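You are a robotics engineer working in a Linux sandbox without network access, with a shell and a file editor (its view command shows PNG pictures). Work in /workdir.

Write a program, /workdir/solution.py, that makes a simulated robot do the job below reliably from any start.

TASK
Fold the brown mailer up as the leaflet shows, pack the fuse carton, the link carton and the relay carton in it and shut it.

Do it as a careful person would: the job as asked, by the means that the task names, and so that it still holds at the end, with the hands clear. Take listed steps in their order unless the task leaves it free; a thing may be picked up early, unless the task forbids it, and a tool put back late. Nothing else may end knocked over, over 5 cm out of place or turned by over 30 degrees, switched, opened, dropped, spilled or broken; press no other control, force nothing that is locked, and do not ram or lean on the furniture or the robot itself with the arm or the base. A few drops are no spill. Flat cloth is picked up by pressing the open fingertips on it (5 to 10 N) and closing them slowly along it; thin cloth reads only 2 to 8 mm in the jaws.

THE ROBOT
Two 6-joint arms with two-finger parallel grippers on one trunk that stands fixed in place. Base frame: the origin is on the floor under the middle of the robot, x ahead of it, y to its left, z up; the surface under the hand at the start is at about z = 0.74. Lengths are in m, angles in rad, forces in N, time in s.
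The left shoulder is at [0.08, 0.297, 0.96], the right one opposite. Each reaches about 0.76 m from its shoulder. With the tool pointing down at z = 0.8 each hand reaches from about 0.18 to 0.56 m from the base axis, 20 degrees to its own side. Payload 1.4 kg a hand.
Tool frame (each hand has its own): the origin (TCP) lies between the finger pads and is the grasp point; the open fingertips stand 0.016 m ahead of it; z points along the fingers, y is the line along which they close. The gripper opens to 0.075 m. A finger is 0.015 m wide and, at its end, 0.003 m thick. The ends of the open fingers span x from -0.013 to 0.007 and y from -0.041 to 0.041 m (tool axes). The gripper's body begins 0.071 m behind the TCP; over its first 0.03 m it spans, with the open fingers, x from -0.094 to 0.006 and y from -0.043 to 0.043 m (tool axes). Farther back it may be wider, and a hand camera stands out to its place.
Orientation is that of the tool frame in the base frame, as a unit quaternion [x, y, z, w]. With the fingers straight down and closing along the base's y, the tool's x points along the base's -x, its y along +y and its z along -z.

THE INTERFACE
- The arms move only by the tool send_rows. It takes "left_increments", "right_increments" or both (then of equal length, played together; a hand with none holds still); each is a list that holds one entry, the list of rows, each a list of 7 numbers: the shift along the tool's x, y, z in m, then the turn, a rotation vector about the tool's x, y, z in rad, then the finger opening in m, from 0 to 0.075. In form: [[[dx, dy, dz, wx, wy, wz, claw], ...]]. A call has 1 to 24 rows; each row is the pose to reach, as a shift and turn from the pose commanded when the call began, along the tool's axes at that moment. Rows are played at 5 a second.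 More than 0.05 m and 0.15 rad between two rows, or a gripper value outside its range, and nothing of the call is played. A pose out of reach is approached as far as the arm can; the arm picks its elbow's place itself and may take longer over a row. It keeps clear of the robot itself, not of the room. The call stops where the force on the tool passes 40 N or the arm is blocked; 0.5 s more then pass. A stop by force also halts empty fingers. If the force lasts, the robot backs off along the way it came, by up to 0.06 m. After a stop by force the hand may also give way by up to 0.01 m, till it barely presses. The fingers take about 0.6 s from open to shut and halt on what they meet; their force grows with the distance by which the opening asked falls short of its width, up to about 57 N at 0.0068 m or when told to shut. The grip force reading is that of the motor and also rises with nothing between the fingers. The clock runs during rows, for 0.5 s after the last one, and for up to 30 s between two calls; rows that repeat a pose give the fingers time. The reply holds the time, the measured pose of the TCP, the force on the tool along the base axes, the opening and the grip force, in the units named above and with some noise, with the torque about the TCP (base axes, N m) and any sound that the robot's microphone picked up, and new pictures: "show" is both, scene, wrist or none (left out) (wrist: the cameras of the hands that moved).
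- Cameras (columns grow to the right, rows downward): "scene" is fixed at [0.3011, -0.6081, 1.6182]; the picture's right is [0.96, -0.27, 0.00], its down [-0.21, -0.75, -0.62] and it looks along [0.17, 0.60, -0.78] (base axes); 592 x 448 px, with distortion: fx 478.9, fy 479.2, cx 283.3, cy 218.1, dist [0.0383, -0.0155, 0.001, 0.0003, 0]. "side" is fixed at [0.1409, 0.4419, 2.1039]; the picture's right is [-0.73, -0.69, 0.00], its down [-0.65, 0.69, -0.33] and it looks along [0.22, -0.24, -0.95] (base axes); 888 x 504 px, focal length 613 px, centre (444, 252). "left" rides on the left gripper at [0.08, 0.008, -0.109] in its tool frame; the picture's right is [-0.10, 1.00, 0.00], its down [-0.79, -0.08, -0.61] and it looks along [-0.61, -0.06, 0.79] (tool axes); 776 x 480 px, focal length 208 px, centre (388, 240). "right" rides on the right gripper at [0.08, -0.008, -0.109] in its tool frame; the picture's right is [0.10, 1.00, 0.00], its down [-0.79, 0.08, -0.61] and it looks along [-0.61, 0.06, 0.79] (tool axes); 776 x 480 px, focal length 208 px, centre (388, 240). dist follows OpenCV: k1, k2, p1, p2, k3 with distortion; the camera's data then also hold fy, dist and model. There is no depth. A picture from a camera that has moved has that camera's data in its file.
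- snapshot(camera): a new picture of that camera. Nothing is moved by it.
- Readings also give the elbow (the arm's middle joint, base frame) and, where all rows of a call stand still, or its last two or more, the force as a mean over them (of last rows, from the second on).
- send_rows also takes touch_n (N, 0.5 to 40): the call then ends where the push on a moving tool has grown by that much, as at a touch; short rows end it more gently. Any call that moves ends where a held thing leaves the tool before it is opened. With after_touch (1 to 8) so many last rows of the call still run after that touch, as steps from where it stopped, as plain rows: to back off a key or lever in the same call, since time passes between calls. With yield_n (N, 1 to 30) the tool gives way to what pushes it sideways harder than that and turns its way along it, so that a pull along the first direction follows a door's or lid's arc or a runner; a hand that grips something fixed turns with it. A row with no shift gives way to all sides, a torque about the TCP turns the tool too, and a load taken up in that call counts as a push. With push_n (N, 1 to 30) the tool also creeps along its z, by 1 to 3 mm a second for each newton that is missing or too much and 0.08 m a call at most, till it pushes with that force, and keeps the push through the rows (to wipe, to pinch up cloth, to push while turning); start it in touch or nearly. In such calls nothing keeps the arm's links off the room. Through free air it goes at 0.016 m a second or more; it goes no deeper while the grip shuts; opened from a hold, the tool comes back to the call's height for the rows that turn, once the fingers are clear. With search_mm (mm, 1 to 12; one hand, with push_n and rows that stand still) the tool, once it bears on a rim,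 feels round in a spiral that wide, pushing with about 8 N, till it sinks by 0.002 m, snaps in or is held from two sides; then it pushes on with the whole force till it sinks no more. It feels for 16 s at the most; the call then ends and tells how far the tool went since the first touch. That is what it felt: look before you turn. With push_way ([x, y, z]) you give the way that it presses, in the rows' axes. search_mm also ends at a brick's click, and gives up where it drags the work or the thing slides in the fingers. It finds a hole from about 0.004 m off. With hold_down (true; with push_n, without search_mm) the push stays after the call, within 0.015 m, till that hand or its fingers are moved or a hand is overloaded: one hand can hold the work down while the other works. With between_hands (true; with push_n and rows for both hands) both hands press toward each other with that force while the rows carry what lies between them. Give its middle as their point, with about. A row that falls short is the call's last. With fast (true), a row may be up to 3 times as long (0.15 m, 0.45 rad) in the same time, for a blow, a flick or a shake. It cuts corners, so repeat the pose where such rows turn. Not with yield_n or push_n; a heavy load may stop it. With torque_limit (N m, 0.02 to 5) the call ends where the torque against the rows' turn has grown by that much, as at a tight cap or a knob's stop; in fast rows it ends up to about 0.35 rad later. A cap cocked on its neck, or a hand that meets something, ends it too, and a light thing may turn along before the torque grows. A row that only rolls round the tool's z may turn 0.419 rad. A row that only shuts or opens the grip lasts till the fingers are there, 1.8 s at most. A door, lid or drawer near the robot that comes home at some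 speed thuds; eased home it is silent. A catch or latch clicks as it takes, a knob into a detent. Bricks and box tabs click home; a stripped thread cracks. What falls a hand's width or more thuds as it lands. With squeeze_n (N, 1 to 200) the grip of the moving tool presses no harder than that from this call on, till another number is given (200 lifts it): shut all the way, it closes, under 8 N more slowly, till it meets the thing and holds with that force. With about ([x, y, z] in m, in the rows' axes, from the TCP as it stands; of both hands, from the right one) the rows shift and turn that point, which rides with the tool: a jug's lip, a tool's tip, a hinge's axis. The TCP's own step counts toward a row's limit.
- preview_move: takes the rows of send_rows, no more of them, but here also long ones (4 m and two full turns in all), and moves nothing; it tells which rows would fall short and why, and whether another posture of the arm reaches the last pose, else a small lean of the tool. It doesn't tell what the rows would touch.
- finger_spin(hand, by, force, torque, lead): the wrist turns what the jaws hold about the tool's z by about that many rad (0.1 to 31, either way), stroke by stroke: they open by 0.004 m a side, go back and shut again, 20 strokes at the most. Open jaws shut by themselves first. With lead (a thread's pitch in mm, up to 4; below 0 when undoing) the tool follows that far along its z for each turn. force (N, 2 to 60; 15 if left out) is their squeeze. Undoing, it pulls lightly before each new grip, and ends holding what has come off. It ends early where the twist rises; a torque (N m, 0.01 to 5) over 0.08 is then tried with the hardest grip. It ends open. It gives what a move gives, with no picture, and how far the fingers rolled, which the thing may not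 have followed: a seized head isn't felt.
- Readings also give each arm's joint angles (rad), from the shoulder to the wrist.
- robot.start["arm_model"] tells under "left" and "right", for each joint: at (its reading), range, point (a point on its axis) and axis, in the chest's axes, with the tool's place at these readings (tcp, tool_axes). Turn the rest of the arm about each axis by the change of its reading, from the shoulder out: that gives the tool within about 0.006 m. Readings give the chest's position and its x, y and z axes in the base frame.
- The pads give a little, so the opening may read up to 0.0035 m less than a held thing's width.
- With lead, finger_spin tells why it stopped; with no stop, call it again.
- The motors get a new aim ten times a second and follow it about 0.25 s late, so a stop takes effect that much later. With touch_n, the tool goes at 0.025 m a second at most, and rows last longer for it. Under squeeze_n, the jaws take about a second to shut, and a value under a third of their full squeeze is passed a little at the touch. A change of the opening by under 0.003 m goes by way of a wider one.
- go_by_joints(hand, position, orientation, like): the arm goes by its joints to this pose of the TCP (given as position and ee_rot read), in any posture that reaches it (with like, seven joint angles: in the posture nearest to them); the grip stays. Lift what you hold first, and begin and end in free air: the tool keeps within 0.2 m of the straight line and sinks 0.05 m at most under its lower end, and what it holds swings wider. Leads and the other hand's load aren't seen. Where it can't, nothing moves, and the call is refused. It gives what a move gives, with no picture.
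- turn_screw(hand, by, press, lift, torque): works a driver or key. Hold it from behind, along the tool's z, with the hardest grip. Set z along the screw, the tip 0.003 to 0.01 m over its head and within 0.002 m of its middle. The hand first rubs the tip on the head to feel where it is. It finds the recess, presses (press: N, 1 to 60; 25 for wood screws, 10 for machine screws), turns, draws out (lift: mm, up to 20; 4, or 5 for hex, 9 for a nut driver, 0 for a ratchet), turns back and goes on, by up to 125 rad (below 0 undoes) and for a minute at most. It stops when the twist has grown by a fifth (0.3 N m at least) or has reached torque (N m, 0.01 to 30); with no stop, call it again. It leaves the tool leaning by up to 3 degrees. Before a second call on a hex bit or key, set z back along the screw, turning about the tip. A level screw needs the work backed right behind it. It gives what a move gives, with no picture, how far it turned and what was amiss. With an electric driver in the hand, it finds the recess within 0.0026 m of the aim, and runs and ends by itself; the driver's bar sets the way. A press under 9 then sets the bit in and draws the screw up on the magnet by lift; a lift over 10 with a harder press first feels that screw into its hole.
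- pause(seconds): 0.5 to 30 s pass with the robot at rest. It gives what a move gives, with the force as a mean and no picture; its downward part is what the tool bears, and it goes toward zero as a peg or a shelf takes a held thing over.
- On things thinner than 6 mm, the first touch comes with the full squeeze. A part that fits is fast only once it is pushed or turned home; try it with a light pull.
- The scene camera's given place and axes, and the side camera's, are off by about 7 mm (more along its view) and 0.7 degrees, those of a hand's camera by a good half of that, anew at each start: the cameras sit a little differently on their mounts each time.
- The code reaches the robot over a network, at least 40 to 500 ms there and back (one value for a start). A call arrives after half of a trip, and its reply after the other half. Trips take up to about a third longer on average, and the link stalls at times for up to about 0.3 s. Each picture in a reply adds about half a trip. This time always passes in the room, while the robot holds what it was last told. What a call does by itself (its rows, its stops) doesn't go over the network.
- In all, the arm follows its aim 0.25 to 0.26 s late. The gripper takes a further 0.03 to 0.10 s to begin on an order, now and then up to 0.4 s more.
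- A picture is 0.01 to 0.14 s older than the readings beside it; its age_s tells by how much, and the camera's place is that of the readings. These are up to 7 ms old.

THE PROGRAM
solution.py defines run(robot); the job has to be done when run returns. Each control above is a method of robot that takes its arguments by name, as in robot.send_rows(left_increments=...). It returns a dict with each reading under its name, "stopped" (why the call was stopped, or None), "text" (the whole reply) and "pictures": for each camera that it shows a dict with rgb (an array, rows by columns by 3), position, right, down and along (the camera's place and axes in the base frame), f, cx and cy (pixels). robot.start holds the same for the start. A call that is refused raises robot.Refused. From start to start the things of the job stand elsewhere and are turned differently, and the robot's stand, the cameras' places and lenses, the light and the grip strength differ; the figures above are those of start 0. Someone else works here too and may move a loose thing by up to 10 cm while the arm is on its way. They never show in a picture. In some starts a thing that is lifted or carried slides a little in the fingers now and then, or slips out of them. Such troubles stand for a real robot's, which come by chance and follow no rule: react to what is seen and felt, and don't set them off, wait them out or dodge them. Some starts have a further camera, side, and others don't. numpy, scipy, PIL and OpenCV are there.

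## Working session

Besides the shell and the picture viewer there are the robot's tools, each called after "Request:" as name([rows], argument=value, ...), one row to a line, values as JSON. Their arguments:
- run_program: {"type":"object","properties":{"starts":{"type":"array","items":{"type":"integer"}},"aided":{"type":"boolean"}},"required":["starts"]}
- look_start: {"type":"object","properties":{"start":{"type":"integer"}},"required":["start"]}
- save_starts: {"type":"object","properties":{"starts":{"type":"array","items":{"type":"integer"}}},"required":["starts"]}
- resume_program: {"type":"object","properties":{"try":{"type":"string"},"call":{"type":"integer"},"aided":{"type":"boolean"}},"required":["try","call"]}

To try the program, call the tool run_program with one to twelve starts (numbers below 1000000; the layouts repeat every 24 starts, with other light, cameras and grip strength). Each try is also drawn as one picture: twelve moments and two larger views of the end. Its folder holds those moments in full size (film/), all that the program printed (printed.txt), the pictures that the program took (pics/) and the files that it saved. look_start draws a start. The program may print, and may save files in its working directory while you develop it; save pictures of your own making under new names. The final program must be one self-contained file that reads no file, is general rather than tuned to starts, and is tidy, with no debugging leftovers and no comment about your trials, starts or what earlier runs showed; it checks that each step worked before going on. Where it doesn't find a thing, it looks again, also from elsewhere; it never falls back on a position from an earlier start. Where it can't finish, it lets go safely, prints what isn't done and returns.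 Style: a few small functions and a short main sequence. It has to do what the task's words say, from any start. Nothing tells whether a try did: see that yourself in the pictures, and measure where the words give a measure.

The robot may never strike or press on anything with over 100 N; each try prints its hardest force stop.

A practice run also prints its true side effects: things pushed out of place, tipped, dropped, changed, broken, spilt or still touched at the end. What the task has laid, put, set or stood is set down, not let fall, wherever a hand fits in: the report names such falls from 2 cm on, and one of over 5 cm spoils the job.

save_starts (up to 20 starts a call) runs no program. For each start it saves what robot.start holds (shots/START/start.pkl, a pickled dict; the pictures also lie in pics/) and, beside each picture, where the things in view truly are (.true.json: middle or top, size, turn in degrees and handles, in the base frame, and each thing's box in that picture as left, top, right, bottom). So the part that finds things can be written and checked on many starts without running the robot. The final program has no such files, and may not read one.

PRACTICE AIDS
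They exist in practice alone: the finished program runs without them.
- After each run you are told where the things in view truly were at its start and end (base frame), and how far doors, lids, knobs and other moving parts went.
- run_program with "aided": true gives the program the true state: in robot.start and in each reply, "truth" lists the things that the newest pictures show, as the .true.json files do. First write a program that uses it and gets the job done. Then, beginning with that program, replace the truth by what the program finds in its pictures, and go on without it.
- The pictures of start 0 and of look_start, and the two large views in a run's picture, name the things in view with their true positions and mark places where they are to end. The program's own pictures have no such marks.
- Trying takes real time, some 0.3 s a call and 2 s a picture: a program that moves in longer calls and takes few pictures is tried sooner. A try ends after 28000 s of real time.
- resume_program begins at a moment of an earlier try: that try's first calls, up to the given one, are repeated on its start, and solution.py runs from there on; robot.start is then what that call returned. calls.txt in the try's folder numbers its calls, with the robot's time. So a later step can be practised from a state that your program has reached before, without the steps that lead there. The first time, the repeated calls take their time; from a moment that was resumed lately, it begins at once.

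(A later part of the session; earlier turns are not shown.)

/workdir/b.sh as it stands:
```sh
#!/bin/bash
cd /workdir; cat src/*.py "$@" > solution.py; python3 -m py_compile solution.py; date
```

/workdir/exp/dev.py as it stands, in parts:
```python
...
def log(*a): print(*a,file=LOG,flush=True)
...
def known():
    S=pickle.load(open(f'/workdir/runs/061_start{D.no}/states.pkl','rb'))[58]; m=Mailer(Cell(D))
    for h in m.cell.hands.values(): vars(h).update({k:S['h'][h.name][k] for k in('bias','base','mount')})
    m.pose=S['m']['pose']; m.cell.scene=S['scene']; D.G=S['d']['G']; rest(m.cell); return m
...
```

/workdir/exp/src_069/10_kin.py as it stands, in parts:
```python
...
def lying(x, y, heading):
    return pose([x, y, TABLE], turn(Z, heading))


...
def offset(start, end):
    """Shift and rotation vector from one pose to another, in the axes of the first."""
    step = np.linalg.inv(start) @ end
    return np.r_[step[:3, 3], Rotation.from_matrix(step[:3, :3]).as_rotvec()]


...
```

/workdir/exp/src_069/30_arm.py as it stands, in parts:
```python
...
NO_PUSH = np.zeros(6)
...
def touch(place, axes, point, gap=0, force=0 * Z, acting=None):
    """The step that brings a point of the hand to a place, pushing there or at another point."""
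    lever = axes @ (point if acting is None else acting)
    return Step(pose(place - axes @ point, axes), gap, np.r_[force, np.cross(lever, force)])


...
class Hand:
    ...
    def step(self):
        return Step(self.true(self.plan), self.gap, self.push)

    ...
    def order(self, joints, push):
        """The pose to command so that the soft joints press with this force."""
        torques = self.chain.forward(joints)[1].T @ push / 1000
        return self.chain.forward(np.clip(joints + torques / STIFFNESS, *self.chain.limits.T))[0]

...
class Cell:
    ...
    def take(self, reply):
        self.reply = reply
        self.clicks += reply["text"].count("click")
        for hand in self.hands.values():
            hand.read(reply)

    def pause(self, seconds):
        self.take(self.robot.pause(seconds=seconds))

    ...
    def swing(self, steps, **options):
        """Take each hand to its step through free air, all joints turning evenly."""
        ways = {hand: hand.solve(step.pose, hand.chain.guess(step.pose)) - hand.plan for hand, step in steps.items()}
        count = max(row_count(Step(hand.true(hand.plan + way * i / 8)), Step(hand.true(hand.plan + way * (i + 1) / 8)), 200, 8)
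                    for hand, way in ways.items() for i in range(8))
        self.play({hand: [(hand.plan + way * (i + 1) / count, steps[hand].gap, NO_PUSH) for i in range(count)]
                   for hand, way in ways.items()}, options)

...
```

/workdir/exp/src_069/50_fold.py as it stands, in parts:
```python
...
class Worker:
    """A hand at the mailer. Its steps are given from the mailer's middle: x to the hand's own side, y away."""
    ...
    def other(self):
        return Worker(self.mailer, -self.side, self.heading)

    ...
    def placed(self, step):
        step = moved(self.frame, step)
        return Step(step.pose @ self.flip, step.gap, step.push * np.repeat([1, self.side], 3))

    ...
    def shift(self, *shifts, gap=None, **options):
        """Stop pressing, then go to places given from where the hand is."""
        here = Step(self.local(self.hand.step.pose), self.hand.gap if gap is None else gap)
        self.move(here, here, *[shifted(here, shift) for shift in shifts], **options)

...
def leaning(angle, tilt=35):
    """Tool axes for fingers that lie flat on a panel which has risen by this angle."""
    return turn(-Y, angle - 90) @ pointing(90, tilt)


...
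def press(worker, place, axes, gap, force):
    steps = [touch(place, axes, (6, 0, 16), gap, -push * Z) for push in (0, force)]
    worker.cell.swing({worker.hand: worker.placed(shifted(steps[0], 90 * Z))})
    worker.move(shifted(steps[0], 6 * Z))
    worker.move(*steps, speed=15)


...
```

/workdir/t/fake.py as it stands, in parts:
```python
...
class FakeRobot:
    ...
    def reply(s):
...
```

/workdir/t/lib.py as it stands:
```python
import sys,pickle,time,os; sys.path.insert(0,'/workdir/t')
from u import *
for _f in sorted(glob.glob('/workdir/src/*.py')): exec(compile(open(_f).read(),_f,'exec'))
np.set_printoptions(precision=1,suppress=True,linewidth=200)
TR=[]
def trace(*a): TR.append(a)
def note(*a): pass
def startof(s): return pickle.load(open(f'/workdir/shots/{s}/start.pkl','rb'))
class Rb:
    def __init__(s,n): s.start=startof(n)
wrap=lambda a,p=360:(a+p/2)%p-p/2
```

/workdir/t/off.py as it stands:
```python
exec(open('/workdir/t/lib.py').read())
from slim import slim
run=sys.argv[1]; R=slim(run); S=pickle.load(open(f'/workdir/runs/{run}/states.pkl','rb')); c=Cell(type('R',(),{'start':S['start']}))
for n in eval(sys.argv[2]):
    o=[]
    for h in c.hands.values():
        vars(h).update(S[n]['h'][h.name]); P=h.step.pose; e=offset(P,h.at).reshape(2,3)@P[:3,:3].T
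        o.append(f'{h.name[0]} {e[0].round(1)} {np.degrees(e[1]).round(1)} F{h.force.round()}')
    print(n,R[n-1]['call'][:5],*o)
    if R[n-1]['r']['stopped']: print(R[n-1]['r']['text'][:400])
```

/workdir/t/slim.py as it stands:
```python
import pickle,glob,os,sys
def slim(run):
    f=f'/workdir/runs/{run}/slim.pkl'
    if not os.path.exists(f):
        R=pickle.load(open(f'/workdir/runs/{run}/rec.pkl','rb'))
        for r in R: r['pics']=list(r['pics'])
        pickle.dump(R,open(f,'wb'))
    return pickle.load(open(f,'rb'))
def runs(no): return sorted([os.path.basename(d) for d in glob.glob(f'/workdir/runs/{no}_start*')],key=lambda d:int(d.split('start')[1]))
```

```bash
cd /workdir && cut -c1-220 runs/070_start4/log.txt | grep -v END
```

```text
3 6.5 plain [-0.4 -0.1  1.1] [-0.3 -0.1  0. ] 70.1
5 10.9 plain [-0.6 -0.3 -1.8] [-0.4 -0.   0.3] 0.1
7 16.6 plain [0.2 0.2 0.2] [ 0.3  0.2 -0. ] 30.1
9 21.3 plain [ 0.5  0.3 -0.7] [-0.1 -0.   0.1] 0.0
11 24.9 adrift [7.5 9.1 2.2] [ 2.1 -1.  -0.2] 69.4
['clock: 26.2']
13 27.8 anchored [-0.1  1.  -0.4] [ 0.2  0.2 -0.3] 69.4
15 30.5 after [-0.2  0.9 -0.4] [ 0.2  0.2 -0.3] 69.4
17 34.9 after [-0.4  0.1 -2. ] [-0.2  0.2  0. ] 0.0
19 40.6 after [0.1 0.6 0.5] [ 0.3  0.  -0. ] 30.5
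21 45.4 after [0.6 0.5 0.1] [ 0.1 -0.1  0.2] 0.0
24 52.9 plain [-0.3  0.3 -0. ] [-0.1 -0.3 -0.2] 69.9
26 57.3 plain [-0.3  0.3 -0.9] [0.4 0.1 0.2] 0.2
28 63.0 plain [-0.6 -0.8  0.1] [-0.2 -0.1  0. ] 30.0
30 67.7 plain [-0.4 -0.9 -0.1] [-0.2  0.  -0.2] 0.0
32 72.5 adrift [ 8.9 -8.9  4.7] [-2.3 -1.1  0.3] 29.9
['clock: 73.9']
34 75.3 anchored [ 0.3 -0.6 -0.5] [-0.1 -0.  -0.1] 29.9
36 80.8 after [-0.3 -0.8  0.7] [-0.3 -0.  -0.3] 70.1
38 85.3 after [-0.3  0.5 -0.3] [ 0.5 -0.1 -0.1] 0.0
40 91.0 after [-0.4  0.   0.6] [-0.1  0.2  0. ] 29.8
42 95.7 after [ 0.2  0.4 -0.4] [-0.1 -0.2 -0. ] 0.1
```

```bash
cd /workdir && python3 t/off.py 069_start36 "range(389,395)" | grep -v "^[a-z]" | cut -c1-150;  python3 t/off.py 069_start47 "range(394,400)" | grep -v "^[a-z]"| cut -c1-150; cat > exp/e3.py <<'E'
def go():
    m=known(); c=m.cell; m.pose=lying(420,0,-90)
    def off(t):
        c.pause(1)
        for h in c.hands.values(): P=h.step.pose; e=offset(P,h.at).reshape(2,3)@P[:3,:3].T; log(D.n,f'{D.clock:.1f}',t,h.name,e[0].round(1),np.degrees(e[1]).round(1),round(h.opening,1),h.force.round())
    w=Worker(m,1); h=w.hand
    press(w.other,np.array([100,0,0.]),leaning(74,16),0,16); off('pressed')
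    c.swing({h:w.placed(touch(np.array([190,0,90]),leaning(40),16*Z,0))}); off('swung')
    tool=h.order(h.plan,NO_PUSH)
    c.take(c.robot.go_by_joints(hand=h.name,position=(tool[:3,3]/1000).tolist(),orientation=Rotation.from_matrix(tool[:3,:3]).as_quat().tolist(),like=c.reply[h.name+'_joint angles'])); off('anchored')
    w.other.shift(60*Z); off('lifted')
E
./b.sh exp/dev.py exp/e3.py
```

```text
389 send_ l [ 1.9 -0.7  1.4] [-0.4 -0.4  0.3] F[-0.  2.  1.] r [-3.6 -2.2 -1.5] [-0.3  0.2 -0.4] F[-2. -1. 18.]
390 send_ l [ 4.5 -1.5  2.7] [-0.5 -1.   0.3] F[-2.  2.  2.] r [-3.6 -2.2 -1.5] [-0.3  0.3 -0.2] F[-1. -2. 17.]
391 send_ l [-0.  0. -0.] [-0.  0. -0.] F[ 0.  2. -0.] r [0. 0. 0.] [-0.  0. -0.] F[-1. -3.  5.]
392 send_ l [ 4.3 -1.6  2.3] [-0.  -1.3 -0.1] F[-2.  2.  3.] r [-3.  -2.7 -1.7] [-0.5  0.7 -0.2] F[-2. -1. 22.]
393 send_ l [ 4.4 -1.3  5. ] [ 0.1 -1.3 -0.2] F[-1.  0.  9.] r [-2.9 -2.7 -1.8] [-0.3  0.7 -0.2] F[-2. -2. 22.]
394 send_ l [-0.7 -0.   1.1] [-0.1 -0.2  0. ] F[ 0. -1. -0.] r [-3.  -2.6 -1.8] [-0.3  0.7 -0.2] F[-2. -3. 21.]
394 send_ l [1.1 1.8 0.5] [ 0.2 -0.6  0.4] F[-1.  2.  1.] r [-1.1 -1.2 -2.2] [-0.5  0.1  0.1] F[-2. -3. 15.]
395 send_ l [3.4 1.  2.5] [-0.1 -1.1  0.3] F[-0.  2.  4.] r [-1.1 -1.2 -2.2] [-0.5  0.1  0.1] F[-1. -2. 15.]
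396 send_ l [-0. -0. -0.] [-0.  0. -0.] F[-1.  0. -0.] r [ 0. -0. -0.] [0. 0. 0.] F[-0. -2.  3.]
397 send_ l [0.7 1.3 0.4] [ 0.8 -0.1 -0.1] F[-2.  2.  1.] r [-0.7 -1.7 -2.8] [-0.5 -0.1 -0.2] F[-2. -2. 17.]
398 send_ l [0.9 1.2 3.3] [ 0.8 -0.2 -0.2] F[-2.  2.  8.] r [-0.6 -1.7 -2.8] [-0.5 -0.1 -0.2] F[-2. -2. 16.]
399 send_ l [-0.5  1.5  1. ] [ 0.8 -0.  -0.4] F[ 0. -0.  1.] r [-0.7 -1.7 -2.8] [-0.5 -0.1 -0.2] F[-2. -1. 18.]
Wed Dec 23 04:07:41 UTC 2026
```

Request:
run_program(starts=[4], aided=true)

```text
start 4: the program ran to its end; ended at 24 s after 11 calls; force stops 0; side effects: none; picture: runs/071_start4/film.png
truly, at the start (base frame, m): brown mailer middle [0.526, -0.055, 0.741], turned 145.0 degrees; fuse carton middle [0.503, 0.199, 0.754], turned -69.0 degrees; brown mailer inside top [0.524, -0.058, 0.743], turned 145.0 degrees; link carton middle [0.604, -0.403, 0.752], turned 178.0 degrees; relay carton middle [0.351, 0.305, 0.755], turned -78.0 degrees; brown mailer right lid wing middle [0.328, -0.135, 0.741], turned to 0.0 degrees (shut 90.0, open 0.0); brown mailer right inner wall middle [0.36, 0.064, 0.741], turned to 0.0 degrees (shut 90.0, open 0.0); brown mailer right wall top middle [0.388, 0.044, 0.741], turned to 0.0 degrees (shut 90.0, open 0.0); brown mailer right back ear middle [0.372, -0.054, 0.741], turned to 0.0 degrees (shut 90.0, open 0.0); brown mailer right front ear middle [0.475, 0.091, 0.741], turned to -0.0 degrees (shut 90.0, open 0.0); brown mailer right outer wall middle [0.416, 0.024, 0.741], turned to -0.0 degrees (shut 90.0, open 0.0); brown mailer lid middle [0.422, -0.201, 0.741], turned to -0.0 degrees (shut 90.0, open 0.0); brown mailer tuck flap middle [0.373, -0.27, 0.741], turned to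 -0.0 degrees (shut 90.0, open 0.0); brown mailer back wall middle [0.474, -0.128, 0.741], turned to -0.0 degrees (shut 90.0, open 0.0); brown mailer left lid wing middle [0.516, -0.268, 0.741], turned to 0.0 degrees (shut 90.0, open 0.0); brown mailer front wall middle [0.579, 0.019, 0.741], turned to 0.0 degrees (shut 90.0, open 0.0)
truly, at the end (base frame, m): brown mailer middle [0.526, -0.055, 0.741], turned 145.0 degrees; fuse carton middle [0.503, 0.199, 0.754], turned -69.0 degrees; brown mailer inside top [0.524, -0.058, 0.743], turned 145.0 degrees; link carton middle [0.604, -0.403, 0.752], turned 178.0 degrees; relay carton middle [0.351, 0.305, 0.755], turned -78.0 degrees; brown mailer right front ear middle [0.475, 0.091, 0.741], turned to -0.0 degrees (shut 90.0, open 0.0); brown mailer lid middle [0.422, -0.201, 0.741], turned to -0.0 degrees (shut 90.0, open 0.0); brown mailer right wall top middle [0.388, 0.044, 0.741], turned to 0.0 degrees (shut 90.0, open 0.0); brown mailer right inner wall middle [0.36, 0.064, 0.741], turned to 0.0 degrees (shut 90.0, open 0.0); brown mailer right outer wall middle [0.416, 0.024, 0.741], turned to -0.0 degrees (shut 90.0, open 0.0); brown mailer tuck flap middle [0.373, -0.27, 0.741], turned to -0.0 degrees (shut 90.0, open 0.0); brown mailer back wall middle [0.474, -0.128, 0.741], turned to -0.0 degrees (shut 90.0, open 0.0); brown mailer right lid wing middle [0.328, -0.135, 0.741], turned to 0.0 degrees (shut 90.0, open 0.0); brown mailer left lid wing middle [0.516, -0.268, 0.741], turned to 0.0 degrees (shut 90.0, open 0.0); brown mailer right back ear middle [0.372, -0.054, 0.741], turned to 0.0 degrees (shut 90.0, open 0.0); brown mailer left back ear middle [0.578, -0.2, 0.741], turned to 0.0 degrees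 (shut 90.0, open 0.0)
truly, parts that move: brown mailer right lid wing turns from 90 (shut) to 0 (open) degrees: 0 at the start, 0 to 0 on the way, 0 at the end; brown mailer right inner wall turns from 90 (shut) to 0 (open) degrees: 0 at the start, 0 to 0 on the way, 0 at the end; brown mailer right wall top turns from 90 (shut) to 0 (open) degrees: 0 at the start, 0 to 0 on the way, 0 at the end; brown mailer right back ear turns from 90 (shut) to 0 (open) degrees: 0 at the start, 0 to 0 on the way, 0 at the end; brown mailer right front ear turns from 90 (shut) to 0 (open) degrees: -0 at the start, -0 to -0 on the way, -0 at the end; brown mailer right outer wall turns from 90 (shut) to 0 (open) degrees: -0 at the start, -0 to -0 on the way, -0 at the end; brown mailer lid turns from 90 (shut) to 0 (open) degrees: -0 at the start, -0 to -0 on the way, -0 at the end; brown mailer tuck flap turns from 90 (shut) to 0 (open) degrees: -0 at the start, -0 to -0 on the way, -0 at the end
```

```bash
cd /workdir && cut -c1-220 runs/071_start4/log.txt | grep -v END
```

```text
5 11.1 pressed left [-1.6  1.8 -1.4] [ 0.6  0.3 -0. ] 0.1 [-2.  2. 19.]
5 11.1 pressed right [-0.7  0.4  0.5] [ 0.3 -0.  -0.2] 60.3 [ 1. -0. -0.]
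7 16.4 swung left [-1.7  1.4 -1.4] [ 0.3  0.3 -0.1] 0.1 [-2.  1. 19.]
7 16.4 swung right [ 0.2 -0.1 -0.7] [-0.3  0.  -0.2] 0.1 [ 0. -0. -0.]
9 19.6 anchored left [-1.8  1.4 -1.4] [ 0.3  0.3 -0.1] 0.1 [-1.  2. 19.]
9 19.6 anchored right [ 0.1 -0.1 -0.8] [-0.3  0.  -0.2] 0.1 [ 1. -0.  0.]
11 24.1 lifted left [-0.4 -0.5 -0.8] [-0.   0.1 -0.2] 0.1 [ 0.  1. -0.]
11 24.1 lifted right [-0.  -0.1 -0.9] [-0.3  0.  -0.2] 0.1 [0. 0. 1.]
```

```bash
cd /workdir && wc -l src/*.py && cat b.sh && cat src/10_kin.py src/20_model.py src/30_arm.py
```

```text
  104 src/10_kin.py
   47 src/20_model.py
  123 src/25_view.py
  168 src/30_arm.py
  123 src/40_see.py
  444 src/50_fold.py
  102 src/60_pack.py
  112 src/70_shut.py
   70 src/90_main.py
 1293 total
#!/bin/bash
cd /workdir; cat src/*.py "$@" > solution.py; python3 -m py_compile solution.py; date
import re
from collections import namedtuple
from contextlib import suppress
from functools import partial
from itertools import product

import cv2
import numpy as np
from numpy.linalg import inv, norm
from scipy.ndimage import map_coordinates
from scipy.optimize import least_squares
from scipy.spatial.transform import Rotation

TABLE = 740.0
X, Y, Z = np.eye(3)
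WRIST = np.array([-44, 0, -166])


def turn(axis, degrees):
    return cv2.Rodrigues(np.radians(degrees) * np.asarray(axis, float))[0]


def pose(place=(0, 0, 0), axes=np.eye(3)):
    result = np.eye(4)
    result[:3, :3], result[:3, 3] = axes, place
    return result


def lying(x, y, heading):
    return pose([x, y, TABLE], turn(Z, heading))


def heading_of(frame):
    return np.degrees(np.arctan2(frame[1, 0], frame[0, 0]))


def hinge(point, axis, degrees):
    axes = turn(axis, degrees)
    return pose(point - axes @ point, axes)


def carry(frame, points):
    return np.asarray(points, float) @ frame[:3, :3].T + frame[:3, 3]


def nudge(six):
    return pose(six[:3], cv2.Rodrigues(np.asarray(six[3:], float))[0])


def offset(start, end):
    """Shift and rotation vector from one pose to another, in the axes of the first."""
    step = np.linalg.inv(start) @ end
    return np.r_[step[:3, 3], Rotation.from_matrix(step[:3, :3]).as_rotvec()]


class Chain:
    """Kinematics of one arm."""

    def __init__(self, model, chest):
        self.used = [i for i, (low, high) in enumerate(model["range"]) if high > low]
        self.home = np.array(model["at"])[self.used]
        self.limits = np.array(model["range"])[self.used] + [0.01, -0.01]
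        self.points = 1000 * (np.array(model["point"])[self.used] + chest)
        axes = np.array(model["axis"])[self.used]
        self.axes = axes / np.linalg.norm(axes, axis=1)[:, None]
        self.tool = pose(1000 * (np.array(model["tcp"]) + chest),
                         Rotation.from_matrix(np.transpose(model["tool_axes"])).as_matrix())

    def links(self, joints):
        frame, frames = np.eye(4), []
        for point, axis, angle in zip(self.points, self.axes, np.degrees(joints - self.home)):
            frame = frame @ hinge(point, axis, angle)
            frames.append(frame)
        return np.array(frames)

    def forward(self, joints):
        """The tool's pose and its Jacobian."""
        frames = self.links(joints)
        tool = frames[-1] @ self.tool
        axes = np.einsum("nij,nj->ni", frames[:, :3, :3], self.axes)
        points = np.einsum("nij,nj->ni", frames[:, :3, :3], self.points) + frames[:, :3, 3]
        return tool, np.c_[np.cross(axes, tool[:3, 3] - points), axes].T

    def guess(self, goal):
        """The start posture, swung round toward a pose."""
        now, then = [np.arctan2(*(carry(p, WRIST) - self.points[0])[1::-1]) for p in (self.tool, goal)]
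        return np.r_[self.home[0] + self.axes[0, 2] * (then - now), self.home[1:5], 0]

    def inverse(self, goal, joints, bend=lambda joints: joints, slack=0.12):
        """Joint angles for a pose of the tool, or None. With a joint at the end of its range the tool may lean by slack."""
        for _ in range(40):
            tool, jacobian = self.forward(bend(joints))
            miss = (offset(tool, goal).reshape(2, 3) @ tool[:3, :3].T).ravel()
            step = np.linalg.lstsq(jacobian, miss, rcond=1e-7)[0]
            step = np.linalg.lstsq(jacobian * (np.clip(joints + step, *self.limits.T) != joints), miss, rcond=1e-7)[0]
            if abs(step).max() < 5e-5:
                return joints if norm(miss[:3]) < 0.5 and norm(miss[3:]) < slack else None
            joints = np.clip(joints + step * min(1, 0.4 / abs(step).max()), *self.limits.T)
        return None


def pointing(heading, tilt, roll=0):
    """Tool axes: the fingers lean from straight down by tilt toward heading, then roll."""
    return turn(Z, heading) @ turn(Y, 180 - tilt) @ turn(Z, -roll)


# The blank as it lies flat, in mm: x to the right, y toward the lid, z up from the table.
CARD = 3.0
MIDDLE = np.array([0, 45, CARD])


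def both_halves(half):
    return half + [(-x, y) for x, y in half[::-1]]


def blank_panels():
    """name: (parent, point on the crease, axis of the crease, outline)"""
    ear = [(100, 62), (151, 62), (154.5, 66), (154.5, 104), (130, 117.5), (100, 120)]
    panels = {
        "floor": (None, (0, 0), X, both_halves([(103.4, -59), (103.4, 59)])),
        "front": ("floor", (0, -59), -X, both_halves(
            [(4, -112), (8, -115), (10, -121.7), (100, -121.7), (100, -59)])),
        "back": ("floor", (0, 59), X, both_halves([(100, 59), (100, 121.8)])),
        "lid": ("back", (0, 121.8), X, both_halves([(92, 121.8), (92, 236.2)])),
        "tuck": ("lid", (0, 236.2), X, both_halves(
            [(87.3, 236.2), (87.3, 271), (84.4, 282), (76, 290.4), (65, 293.3)])),
    }
    for side in (1, -1):
        for name, parent, crease, outline in [
            ("front ear", "front", 100, [(x, -y) for x, y in ear[::-1]]),
            ("back ear", "back", 100, ear),
            ("outer", "floor", 103.4, [(103.4, -60), (166.4, -60), (166.4, 60), (103.4, 60)]),
            ("rim", ("outer", side), 166.4, [(166.4, -56), (173.2, -56), (173.2, 56), (166.4, 56)]),
            ("inner", ("rim", side), 173.2, [(173.2, -56), (233.5, -53), (233.5, 53), (173.2, 56)]),
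            ("wing", "lid", 92, [(92, 124), (102, 126), (115, 133), (130, 148), (146, 172),
                                 (146, 211), (92, 229.5)]),
        ]:
            panels[name, side] = (parent, (side * crease, 0), -side * Y,
                                  [(side * x, y) for x, y in outline[::side]])
    return {name: (parent, np.r_[point, CARD / 2], axis, np.array(outline, float))
            for name, (parent, point, axis, outline) in panels.items()}


PANELS = blank_panels()


def panel_frames(angles):
    frames = {None: np.eye(4)}
    for name, (parent, point, axis, _) in PANELS.items():
        frames[name] = frames[parent] @ hinge(point, axis, angles.get(name, 0))
    return frames


HAND_WEIGHT_AT = np.array([-35, 0, -85])
SAG = np.array([0, 1, 3.2, 3.1, 13, 7.5]) * 1e-5  # rad for each mm of lever
STIFFNESS = np.array([260, 320, 270, 24, 16, 10])  # N m for each rad

NO_PUSH = np.zeros(6)

Step = namedtuple("Step", "pose gap push", defaults=(0, NO_PUSH))


def touch(place, axes, point, gap=0, force=0 * Z, acting=None):
    """The step that brings a point of the hand to a place, pushing there or at another point."""
    lever = axes @ (point if acting is None else acting)
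    return Step(pose(place - axes @ point, axes), gap, np.r_[force, np.cross(lever, force)])


def moved(frame, step):
    return Step(frame @ step.pose, step.gap, (step.push.reshape(2, 3) @ frame[:3, :3].T).ravel())


class Trouble(Exception):
    """A step did not work."""


def require(condition, complaint):
    if not condition:
        raise Trouble(complaint)


class Hand:
    """One arm. Poses are true ones in mm; bias holds by how much its joints are misread."""

    def __init__(self, name, start):
        self.name, self.side = name, 1 if name == "right" else -1
        self.chain = Chain(start["arm_model"][name], np.array(start["chest position"]))
        self.bias, self.base = np.zeros(6), np.eye(4)
        self.gap = 1000 * start[name + "_finger_gap"]
        self.read(start)
        self.plan, self.push, self.berth = self.joints, NO_PUSH, None
        self.mount = inv(self.chain.forward(self.joints)[0]) @ camera_pose(start["pictures"][name])

    def read(self, reply):
        joints = np.array(reply[self.name + "_joint angles"])[self.chain.used]
        told = pose(1000 * np.array(reply[self.name + "_position"]),
                    Rotation.from_quat(reply[self.name + "_ee_rot"]).as_matrix())
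        exact = self.chain.inverse(told, joints)
        self.joints = joints if exact is None else exact
        self.force = np.array(reply[self.name + "_ft_force"])
        self.opening = 1000 * reply[self.name + "_finger_gap"]

    def bend(self, joints):
        """The true joint angles: misread by a bias, and sagging under the hand's weight."""
        tool, jacobian = self.chain.forward(joints)
        lever = jacobian[2] + np.cross(jacobian[3:].T, tool[:3, :3] @ HAND_WEIGHT_AT)[:, 2]
        return joints + self.bias - SAG * lever

    def true(self, joints):
        return self.base @ self.chain.forward(self.bend(joints))[0]

    @property
    def at(self):
        return self.true(self.joints)

    @property
    def step(self):
        return Step(self.true(self.plan), self.gap, self.push)

    @property
    def lag(self):
        """How far the hand is held off the place where it should be."""
        return norm((self.at - self.step.pose)[:3, 3])

    def solve(self, goal, near):
        joints = self.chain.inverse(inv(self.base) @ goal, near, self.bend)
        require(joints is not None, f"the {self.name} hand cannot reach {goal[:3, 3].round()}")
        return joints

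    def reaches(self, *steps):
        """Whether the steps can be reached with the elbow still well bent."""
        postures = (self.chain.inverse(inv(self.base) @ step.pose, self.chain.guess(step.pose), self.bend, 0.001) for step in steps)
        return all(joints is not None and joints[2] > 0.6 for joints in postures)

    def order(self, joints, push):
        """The pose to command so that the soft joints press with this force."""
        torques = self.chain.forward(joints)[1].T @ push / 1000
        return self.chain.forward(np.clip(joints + torques / STIFFNESS, *self.chain.limits.T))[0]

    def rows(self, path, counts):
        rows, joints = [], self.plan
        for last, step, count in zip(path, path[1:], counts):
            for share in np.arange(1, count + 1) / count:
                joints = self.solve(last.pose @ nudge(share * offset(last.pose, step.pose)), joints)
                rows.append((joints, step.gap, last.push + share * (step.push - last.push)))
        return rows

    def increments(self, rows):
        start = self.order(self.plan, self.push)
        return [(np.r_[offset(start, self.order(joints, push)), gap] / [1e3, 1e3, 1e3, 1, 1, 1, 1e3]).tolist()
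                for joints, gap, push in rows]


def row_count(last, step, speed, times=1):
    way = offset(last.pose, step.pose)
    return 1 + int(times * max(norm(way[:3]) / (0.2 * speed), norm(way[3:]) / 0.12,
                               norm((step.push - last.push)[:3]) / 6))


class Cell:
    def __init__(self, robot):
        self.robot, self.reply, self.clicks = robot, robot.start, 0
        self.left, self.right = Hand("left", robot.start), Hand("right", robot.start)
        self.hands = {-1: self.left, 1: self.right}
        self.scene = camera_pose(robot.start["pictures"]["scene"])

    def take(self, reply):
        self.reply = reply
        self.clicks += reply["text"].count("click")
        for hand in self.hands.values():
            hand.read(reply)

    def pause(self, seconds):
        self.take(self.robot.pause(seconds=seconds))

    def views(self, *cameras):
        self.pause(0.5)
        eyes = {"scene": self.scene, **{hand.name: hand.at @ hand.mount for hand in self.hands.values()}}
        return [View(self.robot.snapshot(camera=name)["pictures"][name], eyes[name]) for name in cameras or eyes]

    def move(self, paths, speed=100, settle=0, **options):
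        """Take each hand through its steps on straight lines, the hands keeping pace with each other."""
        paths = {hand: [hand.step, *steps] for hand, steps in paths.items()}
        counts = np.max([[row_count(*pair, speed) for pair in zip(path, path[1:])] for path in paths.values()], 0)
        rows = {hand: hand.rows(path, counts) for hand, path in paths.items()}
        self.play({hand: own + own[-1:] * settle for hand, own in rows.items()}, options)

    def swing(self, steps, **options):
        """Take each hand to its step through free air, all joints turning evenly."""
        ways = {hand: hand.solve(step.pose, hand.chain.guess(step.pose)) - hand.plan for hand, step in steps.items()}
        count = max(row_count(Step(hand.true(hand.plan + way * i / 8)), Step(hand.true(hand.plan + way * (i + 1) / 8)), 200, 8)
                    for hand, way in ways.items() for i in range(8))
        self.play({hand: [(hand.plan + way * (i + 1) / count, steps[hand].gap, NO_PUSH) for i in range(count)]
                   for hand, way in ways.items()}, options)

    def play(self, rows, options, stops=0):
        """Send rows, 24 at a time."""
        while any(rows.values()):
            self.take(self.robot.send_rows(
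                **{hand.name + "_increments": [hand.increments(own[:24])] for hand, own in rows.items()}, **options))
            if self.reply["stopped"] or "out of reach" in self.reply["text"]:
                return self.play(self.rows_left(rows, self.reply["stopped"] or "out of reach", stops), options, stops + 1)
            for hand, own in rows.items():
                hand.plan, hand.gap, hand.push = own[:24][-1]
            rows = {hand: own[24:] for hand, own in rows.items()}

    def rows_left(self, rows, stop, stops):
        """The rows to go on with after a stop. The only harmless one is for card that slid from between open fingers."""
        count = max(map(len, rows.values()))
        rows = {hand: rows.get(hand, count * [(hand.plan, hand.gap, hand.push)]) for hand in self.hands.values()}
        for hand in rows:
            hand.plan, hand.push = hand.joints, NO_PUSH
        slid = re.search(r"row (\d+) \((\w+) hand\): the held thing left", stop)
        require(slid and stops < 6, stop)
        hand = getattr(self, slid[2])
        played = rows[hand][:int(slid[1])]
        require(played[-1][1] > 0, stop)
        nearest = np.argmin([norm(joints - hand.joints) for joints, *_ in played])
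        return {hand: own[nearest:] for hand, own in rows.items()}
```

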